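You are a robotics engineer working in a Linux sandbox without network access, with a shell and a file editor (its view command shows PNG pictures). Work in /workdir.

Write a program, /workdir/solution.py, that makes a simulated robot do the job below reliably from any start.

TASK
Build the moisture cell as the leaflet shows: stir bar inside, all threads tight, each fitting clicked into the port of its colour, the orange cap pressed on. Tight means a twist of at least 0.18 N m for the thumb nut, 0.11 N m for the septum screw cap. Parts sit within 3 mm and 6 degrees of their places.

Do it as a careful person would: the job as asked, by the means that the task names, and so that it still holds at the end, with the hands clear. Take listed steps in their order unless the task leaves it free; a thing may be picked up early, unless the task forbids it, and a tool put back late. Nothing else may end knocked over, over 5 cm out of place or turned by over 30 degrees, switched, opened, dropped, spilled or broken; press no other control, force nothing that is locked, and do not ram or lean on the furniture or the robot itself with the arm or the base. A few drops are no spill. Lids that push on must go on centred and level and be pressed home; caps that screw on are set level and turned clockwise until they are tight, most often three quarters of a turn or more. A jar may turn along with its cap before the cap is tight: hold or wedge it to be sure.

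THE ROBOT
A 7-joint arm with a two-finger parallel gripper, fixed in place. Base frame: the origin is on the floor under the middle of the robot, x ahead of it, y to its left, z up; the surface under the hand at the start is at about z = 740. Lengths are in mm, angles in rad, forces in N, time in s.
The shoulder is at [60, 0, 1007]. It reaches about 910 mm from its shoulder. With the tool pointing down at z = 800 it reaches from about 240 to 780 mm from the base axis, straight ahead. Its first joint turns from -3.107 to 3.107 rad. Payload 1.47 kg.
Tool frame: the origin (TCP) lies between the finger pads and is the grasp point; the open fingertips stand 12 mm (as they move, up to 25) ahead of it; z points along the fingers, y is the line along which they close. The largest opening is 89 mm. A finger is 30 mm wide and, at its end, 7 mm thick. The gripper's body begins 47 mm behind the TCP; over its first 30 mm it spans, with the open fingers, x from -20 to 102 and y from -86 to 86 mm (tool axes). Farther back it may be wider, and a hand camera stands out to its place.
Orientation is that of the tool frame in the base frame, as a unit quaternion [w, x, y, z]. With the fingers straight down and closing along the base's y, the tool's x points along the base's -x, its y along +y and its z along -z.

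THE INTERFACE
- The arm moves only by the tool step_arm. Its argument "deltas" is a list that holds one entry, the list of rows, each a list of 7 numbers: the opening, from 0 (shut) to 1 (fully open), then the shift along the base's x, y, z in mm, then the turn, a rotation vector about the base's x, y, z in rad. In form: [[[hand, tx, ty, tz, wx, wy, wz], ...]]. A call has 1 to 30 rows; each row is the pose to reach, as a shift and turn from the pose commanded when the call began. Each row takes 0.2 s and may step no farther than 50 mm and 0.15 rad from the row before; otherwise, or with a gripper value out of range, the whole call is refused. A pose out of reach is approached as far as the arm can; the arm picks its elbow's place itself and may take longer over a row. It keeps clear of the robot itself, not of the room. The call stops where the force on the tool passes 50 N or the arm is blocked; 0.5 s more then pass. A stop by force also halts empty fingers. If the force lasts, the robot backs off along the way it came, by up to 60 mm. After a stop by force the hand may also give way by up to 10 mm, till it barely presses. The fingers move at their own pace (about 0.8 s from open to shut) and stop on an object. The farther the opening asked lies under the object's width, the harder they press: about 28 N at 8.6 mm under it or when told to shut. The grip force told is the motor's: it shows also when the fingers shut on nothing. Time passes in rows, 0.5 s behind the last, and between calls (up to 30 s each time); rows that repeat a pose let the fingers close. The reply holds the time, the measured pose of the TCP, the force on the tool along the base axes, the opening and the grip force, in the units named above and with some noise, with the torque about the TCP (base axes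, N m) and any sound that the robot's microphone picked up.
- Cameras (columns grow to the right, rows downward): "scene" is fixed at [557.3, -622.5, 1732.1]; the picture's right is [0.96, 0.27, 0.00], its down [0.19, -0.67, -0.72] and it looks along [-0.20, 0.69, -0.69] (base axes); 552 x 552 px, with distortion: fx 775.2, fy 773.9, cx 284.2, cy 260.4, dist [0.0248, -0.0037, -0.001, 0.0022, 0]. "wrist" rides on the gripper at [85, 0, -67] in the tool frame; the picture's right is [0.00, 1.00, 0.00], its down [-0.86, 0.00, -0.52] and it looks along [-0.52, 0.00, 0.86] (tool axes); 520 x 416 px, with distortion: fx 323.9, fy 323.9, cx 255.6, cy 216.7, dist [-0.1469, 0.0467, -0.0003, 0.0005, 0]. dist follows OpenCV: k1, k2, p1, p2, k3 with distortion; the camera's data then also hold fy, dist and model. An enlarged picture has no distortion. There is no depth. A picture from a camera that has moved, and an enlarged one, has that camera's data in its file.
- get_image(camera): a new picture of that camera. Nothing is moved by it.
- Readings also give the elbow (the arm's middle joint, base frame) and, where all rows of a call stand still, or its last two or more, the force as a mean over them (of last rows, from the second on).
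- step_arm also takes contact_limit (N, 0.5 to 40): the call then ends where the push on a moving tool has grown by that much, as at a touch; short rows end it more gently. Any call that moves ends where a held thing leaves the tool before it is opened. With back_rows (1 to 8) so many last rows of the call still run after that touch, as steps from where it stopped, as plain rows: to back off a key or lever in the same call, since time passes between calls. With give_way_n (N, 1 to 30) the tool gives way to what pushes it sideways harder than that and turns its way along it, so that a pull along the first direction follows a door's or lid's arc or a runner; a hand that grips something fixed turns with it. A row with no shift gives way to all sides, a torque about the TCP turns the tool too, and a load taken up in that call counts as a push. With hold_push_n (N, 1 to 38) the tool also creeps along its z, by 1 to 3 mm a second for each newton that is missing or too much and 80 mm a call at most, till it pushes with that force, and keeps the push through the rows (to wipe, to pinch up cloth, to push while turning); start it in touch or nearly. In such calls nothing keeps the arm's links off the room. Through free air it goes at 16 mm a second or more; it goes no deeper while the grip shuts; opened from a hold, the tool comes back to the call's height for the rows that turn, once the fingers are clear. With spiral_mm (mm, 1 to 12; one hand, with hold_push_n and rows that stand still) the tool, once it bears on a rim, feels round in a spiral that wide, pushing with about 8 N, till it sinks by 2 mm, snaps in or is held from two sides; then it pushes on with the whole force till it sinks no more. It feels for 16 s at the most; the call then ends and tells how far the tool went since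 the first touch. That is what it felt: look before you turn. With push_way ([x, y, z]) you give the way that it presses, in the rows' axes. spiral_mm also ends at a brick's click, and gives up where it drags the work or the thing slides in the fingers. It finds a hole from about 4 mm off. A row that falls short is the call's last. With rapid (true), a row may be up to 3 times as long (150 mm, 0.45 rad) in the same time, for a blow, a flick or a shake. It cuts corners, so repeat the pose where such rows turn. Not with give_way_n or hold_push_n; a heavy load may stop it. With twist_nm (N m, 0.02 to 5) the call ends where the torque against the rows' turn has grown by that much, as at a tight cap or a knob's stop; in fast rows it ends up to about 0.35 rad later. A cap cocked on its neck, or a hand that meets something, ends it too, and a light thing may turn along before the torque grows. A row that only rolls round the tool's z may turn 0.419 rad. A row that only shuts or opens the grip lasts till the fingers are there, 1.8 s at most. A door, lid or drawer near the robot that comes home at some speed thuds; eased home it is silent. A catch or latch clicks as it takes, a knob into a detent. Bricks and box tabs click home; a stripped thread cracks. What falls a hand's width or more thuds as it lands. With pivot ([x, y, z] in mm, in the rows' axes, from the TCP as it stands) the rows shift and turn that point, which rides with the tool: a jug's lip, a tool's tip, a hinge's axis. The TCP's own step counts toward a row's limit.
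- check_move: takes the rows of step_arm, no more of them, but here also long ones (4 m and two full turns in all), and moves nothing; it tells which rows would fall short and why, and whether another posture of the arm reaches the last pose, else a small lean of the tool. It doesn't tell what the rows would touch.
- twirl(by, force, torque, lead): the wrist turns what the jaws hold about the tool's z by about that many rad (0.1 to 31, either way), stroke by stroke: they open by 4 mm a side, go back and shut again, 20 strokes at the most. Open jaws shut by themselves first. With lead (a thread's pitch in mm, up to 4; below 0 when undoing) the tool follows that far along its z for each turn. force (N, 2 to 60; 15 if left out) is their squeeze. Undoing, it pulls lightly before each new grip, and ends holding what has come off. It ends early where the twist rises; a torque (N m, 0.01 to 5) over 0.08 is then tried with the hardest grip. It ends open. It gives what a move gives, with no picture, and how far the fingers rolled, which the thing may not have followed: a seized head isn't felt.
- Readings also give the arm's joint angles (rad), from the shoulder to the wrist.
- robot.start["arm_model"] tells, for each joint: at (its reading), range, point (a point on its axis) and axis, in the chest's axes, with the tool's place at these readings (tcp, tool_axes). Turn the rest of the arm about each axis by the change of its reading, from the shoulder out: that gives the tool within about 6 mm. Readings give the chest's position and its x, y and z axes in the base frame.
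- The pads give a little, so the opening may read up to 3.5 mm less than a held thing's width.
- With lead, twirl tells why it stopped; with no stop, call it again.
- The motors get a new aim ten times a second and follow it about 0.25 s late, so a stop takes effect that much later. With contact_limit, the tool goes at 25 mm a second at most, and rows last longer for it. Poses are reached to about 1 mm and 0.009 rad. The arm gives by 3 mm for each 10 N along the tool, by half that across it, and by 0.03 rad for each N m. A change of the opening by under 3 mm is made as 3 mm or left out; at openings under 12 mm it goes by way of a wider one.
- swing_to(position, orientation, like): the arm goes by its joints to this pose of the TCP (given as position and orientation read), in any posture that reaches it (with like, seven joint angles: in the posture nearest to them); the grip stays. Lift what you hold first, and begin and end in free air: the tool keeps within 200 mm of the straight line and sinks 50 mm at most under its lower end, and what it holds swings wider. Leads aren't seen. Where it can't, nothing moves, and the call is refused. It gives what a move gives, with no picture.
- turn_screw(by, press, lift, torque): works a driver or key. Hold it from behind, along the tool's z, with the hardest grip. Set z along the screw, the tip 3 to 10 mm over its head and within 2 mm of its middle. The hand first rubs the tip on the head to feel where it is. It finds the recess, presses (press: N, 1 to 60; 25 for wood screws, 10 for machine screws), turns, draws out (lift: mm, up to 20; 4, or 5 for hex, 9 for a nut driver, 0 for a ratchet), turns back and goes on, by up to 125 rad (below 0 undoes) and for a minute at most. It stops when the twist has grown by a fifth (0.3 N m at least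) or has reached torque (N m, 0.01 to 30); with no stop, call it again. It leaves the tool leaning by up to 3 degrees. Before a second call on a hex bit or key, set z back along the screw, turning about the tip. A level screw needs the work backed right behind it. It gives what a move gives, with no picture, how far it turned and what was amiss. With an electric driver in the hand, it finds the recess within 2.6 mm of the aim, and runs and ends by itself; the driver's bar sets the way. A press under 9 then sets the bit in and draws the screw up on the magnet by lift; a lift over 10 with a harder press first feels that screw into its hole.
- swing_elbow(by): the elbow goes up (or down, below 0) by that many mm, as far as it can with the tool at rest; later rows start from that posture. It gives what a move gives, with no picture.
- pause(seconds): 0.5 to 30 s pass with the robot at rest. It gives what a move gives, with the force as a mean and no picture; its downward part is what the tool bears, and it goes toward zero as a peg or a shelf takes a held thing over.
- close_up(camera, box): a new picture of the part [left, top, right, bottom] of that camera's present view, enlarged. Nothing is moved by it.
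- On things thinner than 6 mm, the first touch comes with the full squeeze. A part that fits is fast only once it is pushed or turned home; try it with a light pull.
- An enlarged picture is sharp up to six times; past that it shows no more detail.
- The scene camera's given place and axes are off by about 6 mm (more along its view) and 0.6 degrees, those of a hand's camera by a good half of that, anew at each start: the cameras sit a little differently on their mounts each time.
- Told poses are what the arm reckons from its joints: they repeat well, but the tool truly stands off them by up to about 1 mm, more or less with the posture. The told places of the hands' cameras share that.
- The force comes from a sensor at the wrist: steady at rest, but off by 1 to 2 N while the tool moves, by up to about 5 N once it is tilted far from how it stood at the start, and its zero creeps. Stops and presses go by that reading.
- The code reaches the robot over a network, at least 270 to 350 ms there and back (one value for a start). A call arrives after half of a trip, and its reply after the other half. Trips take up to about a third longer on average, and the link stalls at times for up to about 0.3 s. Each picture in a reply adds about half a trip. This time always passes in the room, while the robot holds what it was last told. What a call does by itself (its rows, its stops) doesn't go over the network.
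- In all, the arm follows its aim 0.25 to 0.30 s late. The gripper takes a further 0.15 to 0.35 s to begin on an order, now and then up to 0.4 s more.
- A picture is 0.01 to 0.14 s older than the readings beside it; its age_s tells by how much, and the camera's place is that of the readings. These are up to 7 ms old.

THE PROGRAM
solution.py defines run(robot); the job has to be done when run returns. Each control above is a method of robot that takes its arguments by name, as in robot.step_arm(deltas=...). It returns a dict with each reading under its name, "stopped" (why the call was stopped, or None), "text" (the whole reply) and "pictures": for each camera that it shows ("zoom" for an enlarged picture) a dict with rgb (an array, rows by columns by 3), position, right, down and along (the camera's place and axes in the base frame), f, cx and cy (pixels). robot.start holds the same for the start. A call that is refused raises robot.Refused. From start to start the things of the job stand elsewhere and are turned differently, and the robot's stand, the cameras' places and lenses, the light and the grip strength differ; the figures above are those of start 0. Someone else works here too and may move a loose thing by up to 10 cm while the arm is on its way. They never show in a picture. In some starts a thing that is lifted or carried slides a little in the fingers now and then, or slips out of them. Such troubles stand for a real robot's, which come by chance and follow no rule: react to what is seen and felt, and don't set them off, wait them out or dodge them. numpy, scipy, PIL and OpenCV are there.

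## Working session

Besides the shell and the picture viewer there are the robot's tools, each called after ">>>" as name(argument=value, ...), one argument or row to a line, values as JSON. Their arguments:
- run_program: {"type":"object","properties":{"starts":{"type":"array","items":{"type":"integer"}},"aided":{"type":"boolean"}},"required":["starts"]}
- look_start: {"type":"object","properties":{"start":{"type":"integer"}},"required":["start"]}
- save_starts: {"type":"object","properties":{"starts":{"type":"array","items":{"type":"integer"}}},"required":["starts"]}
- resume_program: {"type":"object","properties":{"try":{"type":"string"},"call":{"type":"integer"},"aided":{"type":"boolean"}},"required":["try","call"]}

Start 0 reads:
t: 0.0
position: [35.8, 367.1, 1123.2]
orientation: [0.0, 0.0, 1.0, -0.001]
wrist_force: [0.0, 0.0, 0.0]
torque: [0.0, 0.0, 0.0]
width: 88.7
grip_force: 0.0
joint angles: [1.587, -0.353, 0.038, 1.944, 0.014, 1.552, -1.52]
elbow: [58.8, -52.1, 1300.1]
chest position: [0.1, 0.1, 1007.1]
chest axes: [[1.0, 0.0, 0.0], [0.0, 1.0, 0.0], [0.0, 0.0, 1.0]]
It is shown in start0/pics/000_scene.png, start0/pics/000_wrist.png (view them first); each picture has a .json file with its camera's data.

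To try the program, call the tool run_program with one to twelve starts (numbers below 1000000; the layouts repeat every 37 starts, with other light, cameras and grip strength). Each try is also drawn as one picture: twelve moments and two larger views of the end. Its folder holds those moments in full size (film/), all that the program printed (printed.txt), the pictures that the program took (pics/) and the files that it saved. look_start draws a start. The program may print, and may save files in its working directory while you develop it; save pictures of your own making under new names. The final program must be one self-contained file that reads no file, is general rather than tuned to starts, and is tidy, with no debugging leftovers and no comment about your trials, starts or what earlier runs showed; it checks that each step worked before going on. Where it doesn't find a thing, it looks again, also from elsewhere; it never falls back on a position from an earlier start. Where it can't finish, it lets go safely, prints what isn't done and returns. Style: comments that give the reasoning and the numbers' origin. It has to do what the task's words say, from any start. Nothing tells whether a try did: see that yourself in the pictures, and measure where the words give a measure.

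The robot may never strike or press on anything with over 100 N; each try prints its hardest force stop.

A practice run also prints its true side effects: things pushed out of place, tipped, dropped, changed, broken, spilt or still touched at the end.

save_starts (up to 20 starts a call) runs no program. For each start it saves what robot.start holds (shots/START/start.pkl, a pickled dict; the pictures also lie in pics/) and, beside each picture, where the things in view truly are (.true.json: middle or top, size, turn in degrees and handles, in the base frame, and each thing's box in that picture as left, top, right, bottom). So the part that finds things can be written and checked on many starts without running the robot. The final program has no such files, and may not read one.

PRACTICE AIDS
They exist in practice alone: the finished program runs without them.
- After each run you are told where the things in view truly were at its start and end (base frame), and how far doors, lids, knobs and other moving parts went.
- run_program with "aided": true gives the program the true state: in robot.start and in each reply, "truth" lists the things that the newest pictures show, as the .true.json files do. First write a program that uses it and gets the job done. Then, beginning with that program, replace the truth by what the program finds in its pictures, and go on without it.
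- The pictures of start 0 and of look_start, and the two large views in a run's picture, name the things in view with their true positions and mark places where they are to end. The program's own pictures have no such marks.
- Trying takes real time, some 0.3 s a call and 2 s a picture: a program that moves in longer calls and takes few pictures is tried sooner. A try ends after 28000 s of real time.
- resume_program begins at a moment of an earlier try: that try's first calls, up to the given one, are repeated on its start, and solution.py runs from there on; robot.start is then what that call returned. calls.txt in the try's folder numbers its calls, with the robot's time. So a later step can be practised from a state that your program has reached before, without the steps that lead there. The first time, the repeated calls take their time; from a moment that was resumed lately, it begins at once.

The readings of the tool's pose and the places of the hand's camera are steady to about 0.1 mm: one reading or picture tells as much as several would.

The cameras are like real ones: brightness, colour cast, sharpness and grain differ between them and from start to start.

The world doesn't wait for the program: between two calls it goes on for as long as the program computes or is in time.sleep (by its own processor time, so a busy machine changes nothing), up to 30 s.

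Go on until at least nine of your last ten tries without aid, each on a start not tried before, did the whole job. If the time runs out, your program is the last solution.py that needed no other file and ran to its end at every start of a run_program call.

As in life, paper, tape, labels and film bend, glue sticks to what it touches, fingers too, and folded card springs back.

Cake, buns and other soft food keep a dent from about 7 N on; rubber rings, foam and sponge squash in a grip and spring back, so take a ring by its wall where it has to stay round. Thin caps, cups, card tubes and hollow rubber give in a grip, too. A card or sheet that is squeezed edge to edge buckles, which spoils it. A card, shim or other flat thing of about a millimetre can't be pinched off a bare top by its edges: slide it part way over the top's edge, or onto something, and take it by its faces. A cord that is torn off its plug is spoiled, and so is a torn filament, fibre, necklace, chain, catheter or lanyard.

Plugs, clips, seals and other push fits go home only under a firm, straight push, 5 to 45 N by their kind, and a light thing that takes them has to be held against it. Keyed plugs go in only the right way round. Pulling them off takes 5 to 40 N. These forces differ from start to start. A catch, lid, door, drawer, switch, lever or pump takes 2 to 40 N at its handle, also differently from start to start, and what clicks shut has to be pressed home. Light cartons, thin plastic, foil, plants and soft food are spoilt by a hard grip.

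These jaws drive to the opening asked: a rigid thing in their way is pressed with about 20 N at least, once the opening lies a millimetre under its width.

```bash
cd /workdir; ls -laR . | head -50; cat start0/pics/*.json; nproc; free -g; python3 -c "import numpy, scipy, cv2, PIL, sys; print(sys.version, numpy.__version__, scipy.__version__, cv2.__version__)"; pip list 2>/dev/null
```

```text
.:
total 16
drwxr-xr-x  4 agent agent 4096 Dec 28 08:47 .
drwxr-xr-x 22 root  root  4096 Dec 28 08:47 ..
drwxr-xr-x  2 agent agent 4096 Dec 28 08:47 pics
drwxr-xr-x  3 agent agent 4096 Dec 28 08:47 start0

./pics:
total 8
drwxr-xr-x 2 agent agent 4096 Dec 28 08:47 .
drwxr-xr-x 4 agent agent 4096 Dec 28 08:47 ..

./start0:
total 12
drwxr-xr-x 3 agent agent 4096 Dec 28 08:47 .
drwxr-xr-x 4 agent agent 4096 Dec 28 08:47 ..
drwxr-xr-x 2 agent agent 4096 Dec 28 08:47 pics

./start0/pics:
total 868
drwxr-xr-x 2 agent agent   4096 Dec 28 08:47 .
drwxr-xr-x 3 agent agent   4096 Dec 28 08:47 ..
-rw-r--r-- 1 agent agent    273 Jan  1  1970 000_scene.json
-rw-r--r-- 1 agent agent 502258 Jan  1  1970 000_scene.png
-rw-r--r-- 1 agent agent    271 Jan  1  1970 000_wrist.json
-rw-r--r-- 1 agent agent 367786 Jan  1  1970 000_wrist.png
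{"position": [557.3, -622.5, 1732.1], "right": [0.9624, 0.2717, 0.0], "down": [0.1882, -0.6667, -0.7212], "along": [-0.1959, 0.694, -0.6928], "f": 775.2, "cx": 284.2, "cy": 260.4, "fy": 773.9, "dist": [0.0248, -0.0037, -0.001, 0.0022, 0], "model": "radial", "age_s": 0.124}{"position": [-49.8, 367.6, 1190.7], "right": [0.0002, 1.0, -0.0015], "down": [0.8566, 0.0007, 0.516], "along": [0.516, -0.0013, -0.8566], "f": 323.9, "cx": 255.6, "cy": 216.7, "fy": 323.9, "dist": [-0.1469, 0.0467, -0.0003, 0.0005, 0], "model": "radial", "age_s": 0.021}2
               total        used        free      shared  buff/cache   available
Mem:               3           0           3           0           0           3
Swap:              0           0           0
3.13.15 (main, Aug  5 2026, 12:25:43) [GCC 15.3.0] 2.3.5 1.16.1 4.12.0
```

View /workdir/start0/pics/000_scene.png

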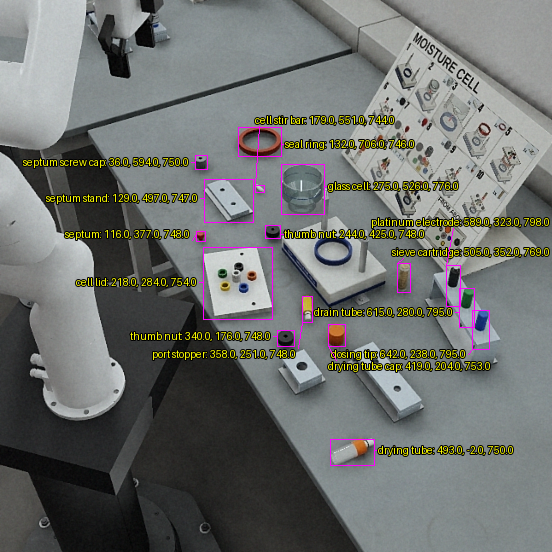

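View /workdir/start0/pics/000_wrist.png

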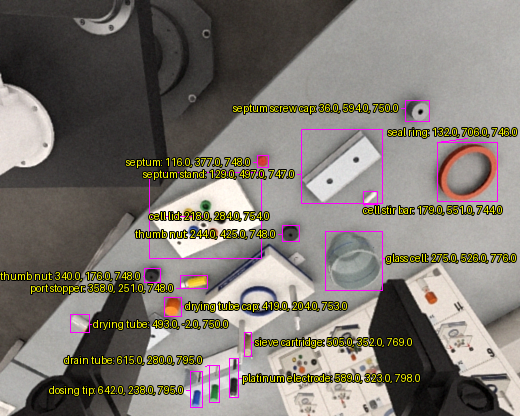

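>>> save_starts(
  starts=[0,1,2,3,4,5,6,7,8,9,10,11,12,13,14,15,16,17,18,19],
)

```text
shots/0: start.pkl, pics/000_scene.true.json, pics/000_wrist.true.json
shots/1: start.pkl, pics/000_scene.true.json, pics/000_wrist.true.json
shots/2: start.pkl, pics/000_scene.true.json, pics/000_wrist.true.json
shots/3: start.pkl, pics/000_scene.true.json, pics/000_wrist.true.json
shots/4: start.pkl, pics/000_scene.true.json, pics/000_wrist.true.json
shots/5: start.pkl, pics/000_scene.true.json, pics/000_wrist.true.json
shots/6: start.pkl, pics/000_scene.true.json, pics/000_wrist.true.json
shots/7: start.pkl, pics/000_scene.true.json, pics/000_wrist.true.json
shots/8: start.pkl, pics/000_scene.true.json, pics/000_wrist.true.json
shots/9: start.pkl, pics/000_scene.true.json, pics/000_wrist.true.json
shots/10: start.pkl, pics/000_scene.true.json, pics/000_wrist.true.json
shots/11: start.pkl, pics/000_scene.true.json, pics/000_wrist.true.json
shots/12: start.pkl, pics/000_scene.true.json, pics/000_wrist.true.json
shots/13: start.pkl, pics/000_scene.true.json, pics/000_wrist.true.json
shots/14: start.pkl, pics/000_scene.true.json, pics/000_wrist.true.json
shots/15: start.pkl, pics/000_scene.true.json, pics/000_wrist.true.json
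shots/16: start.pkl, pics/000_scene.true.json, pics/000_wrist.true.json
shots/17: start.pkl, pics/000_scene.true.json, pics/000_wrist.true.json
shots/18: start.pkl, pics/000_scene.true.json, pics/000_wrist.true.json
shots/19: start.pkl, pics/000_scene.true.json, pics/000_wrist.true.json
```

```bash
cd /workdir; cat > solution.py <<'EOF'
import numpy as np, pickle
from PIL import Image
def run(robot):
    s = robot.start
    for k,v in s.items():
        if k!='pictures': print(k, v)
    for k,v in s['pictures'].items():
        print(k, {a:b for a,b in v.items() if a!='rgb'})
    for box in ([335,15,552,280],[335,15,460,150],[430,50,552,180],[335,110,460,240],[420,150,552,280]):
        r = robot.close_up(camera='scene', box=box)
        print(r['text'])
        for k,v in r['pictures'].items():
            print(k, v['rgb'].shape, {a:b for a,b in v.items() if a!='rgb'})
    r = robot.close_up(camera='wrist', box=[250,270,520,416])
    print(r['text'])
    print(dir(robot))
EOF
```

```text
(no output)
```

>>> run_program(
  starts=[0],
  aided=true,
)

```text
start 0: the program ran to its end; ended at 3 s after 6 calls; force stops 0; side effects: none; picture: runs/002_start0/film.png
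truly, at the start (base frame, mm): glass cell middle [275.0, 526.0, 776.0], turned 127.0 degrees; cell stir bar middle [179.0, 551.0, 744.0], turned -128.0 degrees; seal ring middle [132.0, 706.0, 746.0], turned -159.0 degrees; cell lid middle [218.0, 284.0, 754.0], turned -63.0 degrees; septum middle [116.0, 377.0, 748.0], turned -105.0 degrees; sieve cartridge middle [505.0, 352.0, 769.0], turned -48.0 degrees; thumb nut middle [340.0, 176.0, 748.0], turned 20.0 degrees; thumb nut middle [244.0, 425.0, 748.0], turned -157.0 degrees; septum screw cap middle [36.0, 594.0, 750.0], turned 139.0 degrees; platinum electrode middle [589.0, 323.0, 798.0], turned -58.0 degrees; dosing tip middle [642.0, 238.0, 795.0], turned -58.0 degrees; drain tube middle [615.0, 280.0, 795.0], turned -58.0 degrees; port stopper middle [358.0, 251.0, 748.0], turned -73.0 degrees; drying tube middle [493.0, -2.0, 750.0], turned 42.0 degrees; drying tube cap middle [419.0, 204.0, 753.0], turned 132.0 degrees; septum stand middle [129.0, 497.0, 747.0], turned -45.0 degrees
truly, at the end (base frame, mm): glass cell middle [275.0, 526.0, 776.0], turned 127.0 degrees; cell stir bar middle [179.0, 551.0, 744.0], turned -128.0 degrees; seal ring middle [132.0, 706.0, 746.0], turned -159.0 degrees; cell lid middle [218.0, 284.0, 754.0], turned -63.0 degrees; septum middle [116.0, 377.0, 748.0], turned -105.0 degrees; sieve cartridge middle [505.0, 352.0, 769.0], turned -48.0 degrees; thumb nut middle [340.0, 176.0, 748.0], turned 20.0 degrees; thumb nut middle [244.0, 425.0, 748.0], turned -157.0 degrees; septum screw cap middle [36.0, 594.0, 750.0], turned 139.0 degrees; platinum electrode middle [589.0, 323.0, 798.0], turned -58.0 degrees; dosing tip middle [642.0, 238.0, 795.0], turned -58.0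 degrees; drain tube middle [615.0, 280.0, 795.0], turned -58.0 degrees; port stopper middle [358.0, 251.0, 748.0], turned -73.0 degrees; drying tube middle [493.0, -2.0, 750.0], turned 42.0 degrees; drying tube cap middle [419.0, 204.0, 753.0], turned 132.0 degrees; septum stand middle [129.0, 497.0, 747.0], turned -45.0 degrees
94 , -0.6928]), 'f': 775.2, 'cx': 284.2, 'cy': 260.4, 'fy': 773.9, 'dist': array([ 0.0248, -0.0037, -0.001 ,  0.0022,  0.    ]), 'model': 'radial', 'age_s': 0.124}
wrist {'position': array([ -49.8,  367.6, 1190.7]), 'right': array([ 2.0e-04,  1.0e+00, -1.5e-03]), 'down': array([8.566e-01, 7.000e-04, 5.160e-01]), 'along': array([ 0.516 , -0.0013, -0.8566]), 'f': 323.9, 'cx': 255.6, 'cy': 216.7, 'fy': 323.9, 'dist': array([-0.1469,  0.0467, -0.0003,  0.0005,  0.    ]), 'model': 'radial', 'age_s': 0.021}
2.09 times; it has an f, cx and cy of its own
zoom (552, 552, 3) {'position': array([ 557.3, -622.5, 1732.1]), 'right': array([0.9624, 0.2717, 0.    ]), 'down': array([ 0.1882, -0.6667, -0.7212]), 'along': array([-0.1959,  0.694 , -0.6928]), 'f': 1617.7, 'cx': -54.7, 'cy': 511.0, 'age_s': 0.114}
4.10 times; it has an f, cx and cy of its own
zoom (552, 552, 3) {'position': array([ 557.3, -622.5, 1732.1]), 'right': array([0.9624, 0.2717, 0.    ]), 'down': array([ 0.1882, -0.6667, -0.7212]), 'along': array([-0.1959,  0.694 , -0.6928]), 'f': 3177.0, 'cx': -186.2, 'cy': 1003.5, 'age_s': 0.099}
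4.25 times; it has an f, cx and cy of its own
zoom (552, 552, 3) {'position': array([ 557.3, -622.5, 1732.1]), 'right': array([0.9624, 0.2717, 0.    ]), 'down': array([ 0.1882, -0.6667, -0.7212]), 'along': array([-0.1959,  0.694 , -0.6928]), 'f': 3296.0, 'cx': -598.6, 'cy': 892.1, 'age_s': 0.095}
4.25 times; it has an f, cx and cy of its own
zoom (552, 552, 3) {'position': array([ 557.3, -622.5, 1732.1]), 'right': array([0.9624, 0.2717, 0.    ]), 'down': array([ 0.1882, -0.6667, -0.7212]), 'along': array([-0.1959,  0.694 , -0.6928]), 'f': 3291.6, 'cx': -203.8, 'cy': 638.5, 'age_s': 0.127}
4.21 times; it has an f, cx and cy of its own
zoom (552, 552, 3) {'position': array([ 557.3, -622.5, 1732.1]), 'right': array([0.9624, 0.2717, 0.    ]), 'down': array([ 0.1882, -0.6667, -0.7212]), 'along': array([-0.1959,  0.694 , -0.6928]), 'f': 3263.8, 'cx': -570.1, 'cy': 466.8, 'age_s': 0.102}
1.71 times; it has an f, cx and cy of its own
['Refused', '__class__', '__delattr__', '__dict__', '__dir__', '__doc__', '__eq__', '__firstlineno__', '__format__', '__ge__', '__getattr__', '__getattribute__', '__getstate__', '__gt__', '__hash__', '__init__', '__init_subclass__', '__le__', '__lt__', '__module__', '__ne__', '__new__', '__reduce__', '__reduce_ex__', '__repr__', '__setattr__', '__sizeof__', '__static_attributes__', '__str__', '__subclasshook__', '__weakref__', '_answer', '_n', 'start']
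```

```bash
cd /workdir; ls -R runs/002_start0; cat runs/002_start0/printed.txt | cut -c1-6000; cat runs/002_start0/calls.txt; cat shots/0/pics/000_scene.true.json
```

```text
runs/002_start0:
calls.txt
film
film.png
pics
printed.txt
solution.py

runs/002_start0/film:
00_0s.png
01_0s.png
02_0s.png
03_0s.png
04_0s.png
05_0s.png
06_3s.png
07_3s.png
08_3s.png
09_3s.png
10_3s.png
11_3s.png

runs/002_start0/pics:
000_scene.json
000_scene.png
000_wrist.json
000_wrist.png
001_zoom.json
001_zoom.png
002_zoom.json
002_zoom.png
003_zoom.json
003_zoom.png
004_zoom.json
004_zoom.png
005_zoom.json
005_zoom.png
006_zoom.json
006_zoom.png
stopped None
text t: 0.0
position: [35.8, 367.1, 1123.2]
orientation: [0.0, 0.0, 1.0, -0.001]
wrist_force: [0.0, 0.0, 0.0]
torque: [0.0, 0.0, 0.0]
width: 88.7
grip_force: 0.0
joint angles: [1.587, -0.353, 0.038, 1.944, 0.014, 1.552, -1.52]
elbow: [58.8, -52.1, 1300.1]
chest position: [0.1, 0.1, 1007.1]
chest axes: [[1.0, 0.0, 0.0], [0.0, 1.0, 0.0], [0.0, 0.0, 1.0]]
t 0.0
position [35.8, 367.1, 1123.2]
orientation [0.0, 0.0, 1.0, -0.001]
wrist_force [0.0, 0.0, 0.0]
torque [0.0, 0.0, 0.0]
width 88.7
grip_force 0.0
joint angles [1.587, -0.353, 0.038, 1.944, 0.014, 1.552, -1.52]
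elbow [58.8, -52.1, 1300.1]
chest position [0.1, 0.1, 1007.1]
chest axes [[1.0, 0.0, 0.0], [0.0, 1.0, 0.0], [0.0, 0.0, 1.0]]
truth [{'name': 'glass cell', 'centre': [275.0, 526.0, 776.0], 'size': [84.0, 84.0, 72.0], 'yaw': 127.0, 'tilt': 0, 'foot_top_z': [740.0, 812.0]}, {'name': 'cell stir bar', 'centre': [179.0, 551.0, 744.0], 'size': [8.0, 8.0, 25.0], 'yaw': -128.0, 'tilt': 90, 'foot_top_z': [738.0, 750.0]}, {'name': 'seal ring', 'centre': [132.0, 706.0, 746.0], 'size': [93.0, 93.0, 12.0], 'yaw': -159.0, 'tilt': 0, 'foot_top_z': [740.0, 752.0]}, {'name': 'cell lid', 'centre': [218.0, 284.0, 754.0], 'size': [156.0, 100.0, 28.0], 'yaw': -63.0, 'tilt': 0, 'foot_top_z': [740.0, 768.0]}, {'name': 'septum', 'centre': [116.0, 377.0, 748.0], 'size': [15.0, 15.0, 17.0], 'yaw': -105.0, 'tilt': 0, 'foot_top_z': [740.0, 757.0]}, {'name': 'sieve cartridge', 'centre': [505.0, 352.0, 769.0], 'size': [16.0, 16.0, 58.0], 'yaw': -48.0, 'tilt': 0, 'foot_top_z': [740.0, 798.0]}, {'name': 'thumb nut', 'centre': [340.0, 176.0, 748.0], 'size': [26.0, 26.0, 16.0], 'yaw': 20.0, 'tilt': 0, 'foot_top_z': [740.0, 756.0]}, {'name': 'thumb nut', 'centre': [244.0, 425.0, 748.0], 'size': [26.0, 26.0, 16.0], 'yaw': -157.0, 'tilt': 0, 'foot_top_z': [740.0, 756.0]}, {'name': 'septum screw cap', 'centre': [36.0, 594.0, 750.0], 'size': [24.0, 24.0, 20.0], 'yaw': 139.0, 'tilt': 0, 'foot_top_z': [740.0, 761.0]}, {'name': 'platinum electrode', 'centre': [589.0, 323.0, 798.0], 'size': [16.0, 16.0, 92.0], 'yaw': -58.0, 'tilt': 0, 'foot_top_z': [752.0, 844.0]}, {'name': 'dosing tip', 'centre': [642.0, 238.0, 795.0], 'size': [16.0, 16.0, 86.0], 'yaw': -58.0, 'tilt': 0, 'foot_top_z': [752.0, 838.0]}, {'name': 'drain tube', 'centre': [615.0, 280.0, 795.0], 'size': [16.0, 16.0, 86.0], 'yaw': -58.0, 'tilt': 0, 'foot_top_z':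 [752.0, 838.0]}, {'name': 'port stopper', 'centre': [358.0, 251.0, 748.0], 'size': [16.0, 16.0, 50.0], 'yaw': -73.0, 'tilt': 90, 'foot_top_z': [740.0, 756.0]}, {'name': 'drying tube', 'centre': [493.0, -2.0, 750.0], 'size': [21.0, 21.0, 66.0], 'yaw': 42.0, 'tilt': 90, 'foot_top_z': [740.0, 761.0]}, {'name': 'drying tube cap', 'centre': [419.0, 204.0, 753.0], 'size': [27.0, 27.0, 25.0], 'yaw': 132.0, 'tilt': 0, 'foot_top_z': [740.0, 765.0]}, {'name': 'septum stand', 'centre': [129.0, 497.0, 747.0], 'size': [112.0, 56.0, 14.0], 'yaw': -45.0, 'tilt': 0, 'foot_top_z': [740.0, 754.0]}]
arm_model {'at': [1.58633, -0.35273, 0.03875, 1.94447, 0.01396, 1.5509, -1.51966], 'range': [[-3.05433, 3.05433], [-2.02458, 2.05949], [-3.05433, 3.05433], [-0.05236, 3.15905], [-3.05433, 3.05433], [-1.65806, 3.10669], [-3.05433, 3.05433]], 'point': [[60.0, 0.0, 0.0], [60.0, 0.0, 0.0], [61.6, -101.2, 275.0], [58.8, -52.0, 293.1], [40.0, 291.5, 363.3], [40.0, 291.5, 363.3], [36.0, 367.3, 266.2]], 'axis': [[0.0, 0.0, 1.0], [-0.9999, -0.0155, 0.0], [0.0054, -0.3454, 0.9384], [-0.9986, -0.0519, -0.0134], [-0.0517, 0.9984, -0.0212], [-0.9987, -0.0517, 0.0006], [-0.0005, -0.0012, -1.0]], 'slides': [False, False, False, False, False, False, False], 'tcp': [35.9, 367.1, 116.4], 'tool_axes': [[-1.0, -0.0006, 0.0005], [-0.0006, 1.0, -0.0012], [-0.0005, -0.0012, -1.0]]}
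scene {'position': array([ 557.3, -622.5, 1732.1]), 'right': array([0.9624, 0.2717, 0.    ]), 'down': array([ 0.1882, -0.6667, -0.7212]), 'along': array([-0.1959,  0.694 , -0.6928]), 'f': 775.2, 'cx': 284.2, 'cy': 260.4, 'fy': 773.9, 'dist': array([ 0.0248, -0.0037, -0.001 ,  0.0022,  0.    ]), 'model': 'radial', 'age_s': 0.124}
wrist {'position': array([ -49.8,  367.6, 1190.7]), 'right': array([ 2.0e-04,  1.0e+00, -1.5e-03]), 'down': array([8.566e-01, 7.000e-04, 5.160e-01]), 'along': array([ 0.516 , -0.0013, -0.8566]), 'f': 323.9, 'cx': 255.6, 'cy': 216.7, 'fy': 323.9, 'dist': array([-0.1469,  0.0467, -0.0003,  0.0005,  0.    ]), 'model': 'radial', 'age_s': 0.021}
2.09 times; it has an f, cx and cy of its own
zoom (552, 552, 3) {'position': array([ 557.3, -622.5, 1732.1]), 'right': array([0.9624, 0.2717, 0.    ]), 'down': array([ 0.1882, -0.6667, -0.7212]), 'along': array([-0.1959,  0.694 , -0.6928]), 'f': 1617.7, 'cx': -54.7, 'cy': 511.0, 'age_s': 0.114}
4.10 times; it has an f, cx and cy of its own
zoom (552, 552, 3) {'position': array([ 557.3, -622.5, 1732.1]), 'right': array([0.9624, 0.2717, 0.    ]), 'down': array([ 0.1882, -0.6667, -0.7212]), 'along': array([-0.1959,  0.694 , -0.6928]), 'f': 3177.0, 'cx': -186.2, 'cy': 1003.5, 'age_s': 0.099}
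4.25 times; it has an f, cx and cy of its own
zoom (552, 552, 3) {'position': array([ 557.3, -622.5, 1732.1]), 'right': array([0.9624, 0.2717, 0.    ]), 'down': array([ 0.1882, -0.6667, -0.7212]), 'along': array([-0.1959,  0.694 , -0.6928]), 'f': 3296.0, 'cx': -598.6, 'cy': 892.1, 'age_s': 0.095}
4.25 times; it has an f, cx and cy of its own
zoom (552, 552, 3) {'position': array([ 557.3, -622.5, 1732.1]), 'right': array([0.9624, 0.2717, 0.    ]), 'down': array([ 0.1882, -0.6667, -0.7212]), 'along': array([-0.1959,  0.694 , -0.6928]), 'f': 3291.6, 'cx': -203.8, 'cy': 638.5, 'age_s': 0.127}
4.21 times; it has an f, cx and cy of its own
zoom (552, 552, 3) {'position': array([ 557.3, -622.5, 1732.1]), 'right': array([0.9624, 0.2717, 0.    ]), 'down': array([ 0.1882, -0.6667, -0.7212]), 'along': array([-0.1959,  0.694 , -0.6928]), 'f': 3263.8, 'cx': -570.1, 'cy': 466.8, 'age_s': 0.102}
1.71 times; it has an f, cx and cy of its own
['Refused', '__class__', '__delattr__', '__dict__', '__dir__', '__doc__', '__eq__', '__firstlineno__', '__format__', '__ge__', '__getattr__', '__getattribute__', '__getstate__', '__gt__', '__hash__', '__init__', '__init_subclass__', '__le__', '__lt__', '__module__', '__ne__', '__new__', '__reduce__', '__reduce_ex__', '__repr__', '__setattr__', '__sizeof__', '__static_attributes__', '__str__', '__subclasshook__', '__weakref__', '_answer', '_n', 'start']
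1 0.2 s close_up
2 0.7 s close_up
3 1.2 s close_up
4 1.7 s close_up
5 2.2 s close_up
6 2.7 s close_up
{"time_s": 0.0, "things": [{"name": "glass cell", "centre": [275.0, 526.0, 776.0], "size": [84.0, 84.0, 72.0], "yaw": 127.0, "tilt": 0, "foot_top_z": [740.0, 812.0], "box": [281, 164, 324, 214]}, {"name": "cell stir bar", "centre": [179.0, 551.0, 744.0], "size": [8.0, 8.0, 25.0], "yaw": -128.0, "tilt": 90, "foot_top_z": [738.0, 750.0], "box": [255, 185, 264, 192]}, {"name": "seal ring", "centre": [132.0, 706.0, 746.0], "size": [93.0, 93.0, 12.0], "yaw": -159.0, "tilt": 0, "foot_top_z": [740.0, 752.0], "box": [238, 127, 281, 156]}, {"name": "cell lid", "centre": [218.0, 284.0, 754.0], "size": [156.0, 100.0, 28.0], "yaw": -63.0, "tilt": 0, "foot_top_z": [740.0, 768.0], "box": [203, 247, 272, 319]}, {"name": "septum", "centre": [116.0, 377.0, 748.0], "size": [15.0, 15.0, 17.0], "yaw": -105.0, "tilt": 0, "foot_top_z": [740.0, 757.0], "box": [196, 231, 205, 241]}, {"name": "sieve cartridge", "centre": [505.0, 352.0, 769.0], "size": [16.0, 16.0, 58.0], "yaw": -48.0, "tilt": 0, "foot_top_z": [740.0, 798.0], "box": [397, 263, 410, 292]}, {"name": "thumb nut", "centre": [340.0, 176.0, 748.0], "size": [26.0, 26.0, 16.0], "yaw": 20.0, "tilt": 0, "foot_top_z": [740.0, 756.0], "box": [277, 330, 294, 346]}, {"name": "thumb nut", "centre": [244.0, 425.0, 748.0], "size": [26.0, 26.0, 16.0], "yaw": -157.0, "tilt": 0, "foot_top_z": [740.0, 756.0], "box": [265, 225, 280, 238]}, {"name": "septum screw cap", "centre": [36.0, 594.0, 750.0], "size": [24.0, 24.0, 20.0], "yaw": 139.0, "tilt": 0, "foot_top_z": [740.0, 761.0], "box": [195, 155, 207, 169]}, {"name": "platinum electrode", "centre": [589.0, 323.0, 798.0], "size": [16.0, 16.0, 92.0], "yaw": -58.0, "tilt": 0, "foot_top_z": [752.0, 844.0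], "box": [446, 265, 460, 306]}, {"name": "dosing tip", "centre": [642.0, 238.0, 795.0], "size": [16.0, 16.0, 86.0], "yaw": -58.0, "tilt": 0, "foot_top_z": [752.0, 838.0], "box": [472, 310, 489, 349]}, {"name": "drain tube", "centre": [615.0, 280.0, 795.0], "size": [16.0, 16.0, 86.0], "yaw": -58.0, "tilt": 0, "foot_top_z": [752.0, 838.0], "box": [459, 288, 474, 327]}, {"name": "port stopper", "centre": [358.0, 251.0, 748.0], "size": [16.0, 16.0, 50.0], "yaw": -73.0, "tilt": 90, "foot_top_z": [740.0, 756.0], "box": [302, 296, 312, 322]}, {"name": "drying tube", "centre": [493.0, -2.0, 750.0], "size": [21.0, 21.0, 66.0], "yaw": 42.0, "tilt": 90, "foot_top_z": [740.0, 761.0], "box": [330, 439, 374, 465]}, {"name": "drying tube cap", "centre": [419.0, 204.0, 753.0], "size": [27.0, 27.0, 25.0], "yaw": 132.0, "tilt": 0, "foot_top_z": [740.0, 765.0], "box": [328, 324, 345, 346]}, {"name": "septum stand", "centre": [129.0, 497.0, 747.0], "size": [112.0, 56.0, 14.0], "yaw": -45.0, "tilt": 0, "foot_top_z": [740.0, 754.0], "box": [204, 179, 253, 222]}]}
```

View /workdir/runs/002_start0/pics/001_zoom.png

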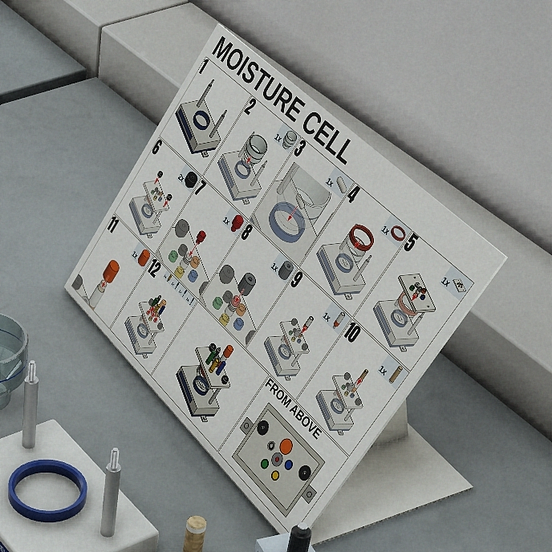

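View /workdir/runs/002_start0/film.png

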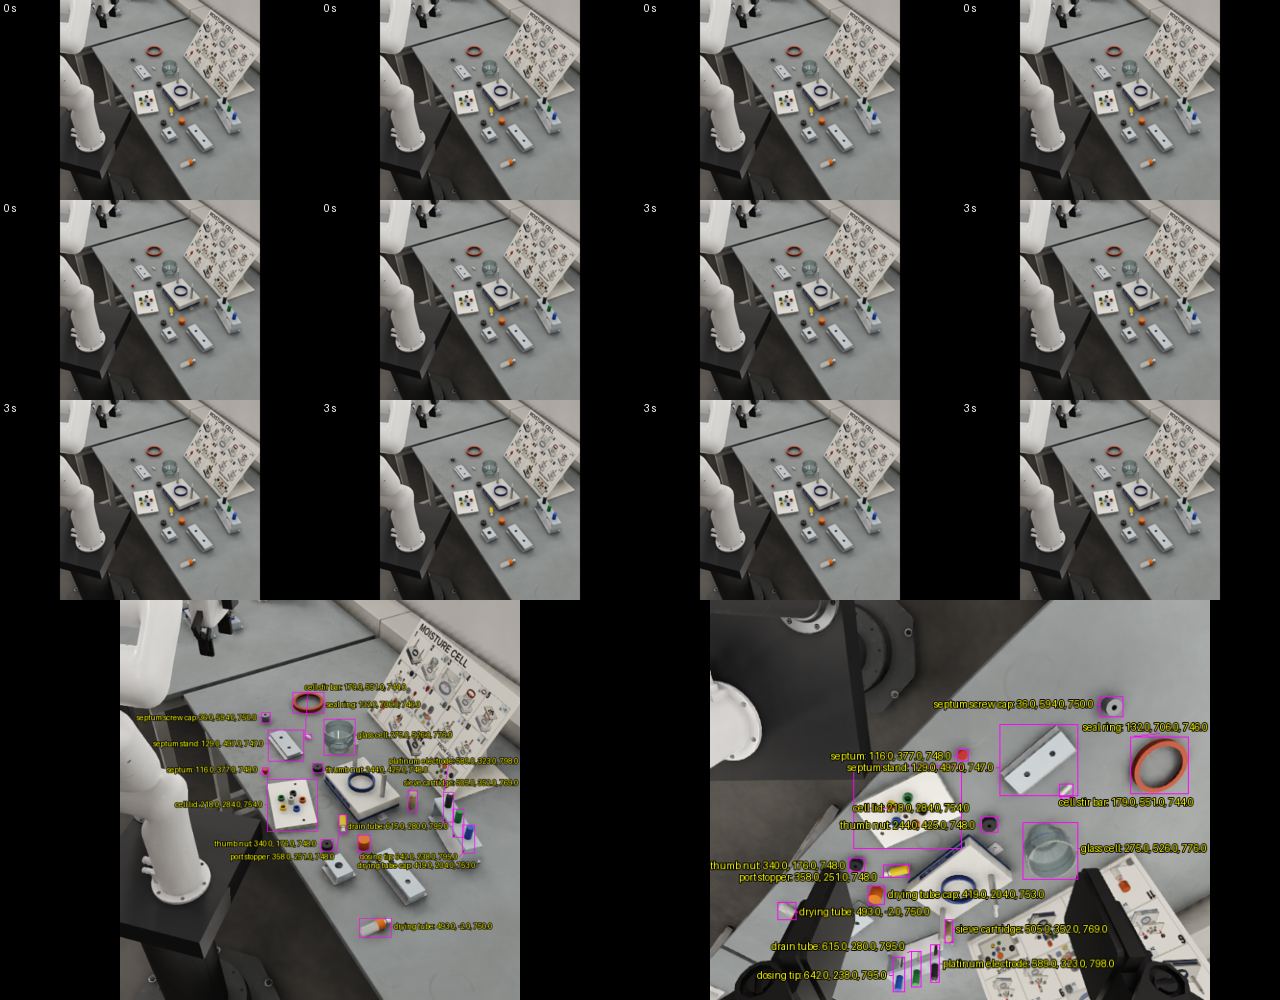

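```bash
cd /workdir; mkdir -p dev v; cat > dev/rect.py <<'EOF'
import cv2, numpy as np, json
d='runs/002_start0/pics/'
c1=json.load(open(d+'001_zoom.json'))
src=np.float32([[219,24],[506,258],[312,560],[66,291]])
W,H=1800,1300
dst=np.float32([[0,0],[W,0],[W,H],[0,H]])
Hm=cv2.getPerspectiveTransform(src,dst)
K=lambda c:np.array([[c['f'],0,c['cx']],[0,c['f'],c['cy']],[0,0,1]])
out=cv2.warpPerspective(cv2.imread(d+'001_zoom.png'),Hm,(W,H),flags=cv2.INTER_CUBIC)
for i in (2,3,4,5):
    c=json.load(open(d+f'00{i}_zoom.json')); im=cv2.imread(d+f'00{i}_zoom.png')
    M=Hm@K(c1)@np.linalg.inv(K(c))
    w=cv2.warpPerspective(im,M,(W,H),flags=cv2.INTER_CUBIC)
    m=cv2.warpPerspective(np.ones(im.shape[:2],np.uint8),M,(W,H))
    m=cv2.erode(m,np.ones((7,7)))
    out[m>0]=w[m>0]
cv2.imwrite('v/leaf.png',out)
ims=[cv2.imread(f'shots/{i}/pics/000_scene.png') for i in range(20)]
print([i.shape for i in ims])
for k in range(0,20,6):
    g=ims[k:k+6]; g+= [np.zeros_like(g[0])]*(6-len(g))
    cv2.imwrite(f'v/sc{k}.png',np.vstack([np.hstack(g[:3]),np.hstack(g[3:])]))
EOF
python3 dev/rect.py
```

```text
[(552, 552, 3), (552, 552, 3), (552, 552, 3), (552, 552, 3), (552, 552, 3), (552, 552, 3), (552, 552, 3), (552, 552, 3), (552, 552, 3), (552, 552, 3), (552, 552, 3), (552, 552, 3), (552, 552, 3), (552, 552, 3), (552, 552, 3), (552, 552, 3), (552, 552, 3), (552, 552, 3), (552, 552, 3), (552, 552, 3)]
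```

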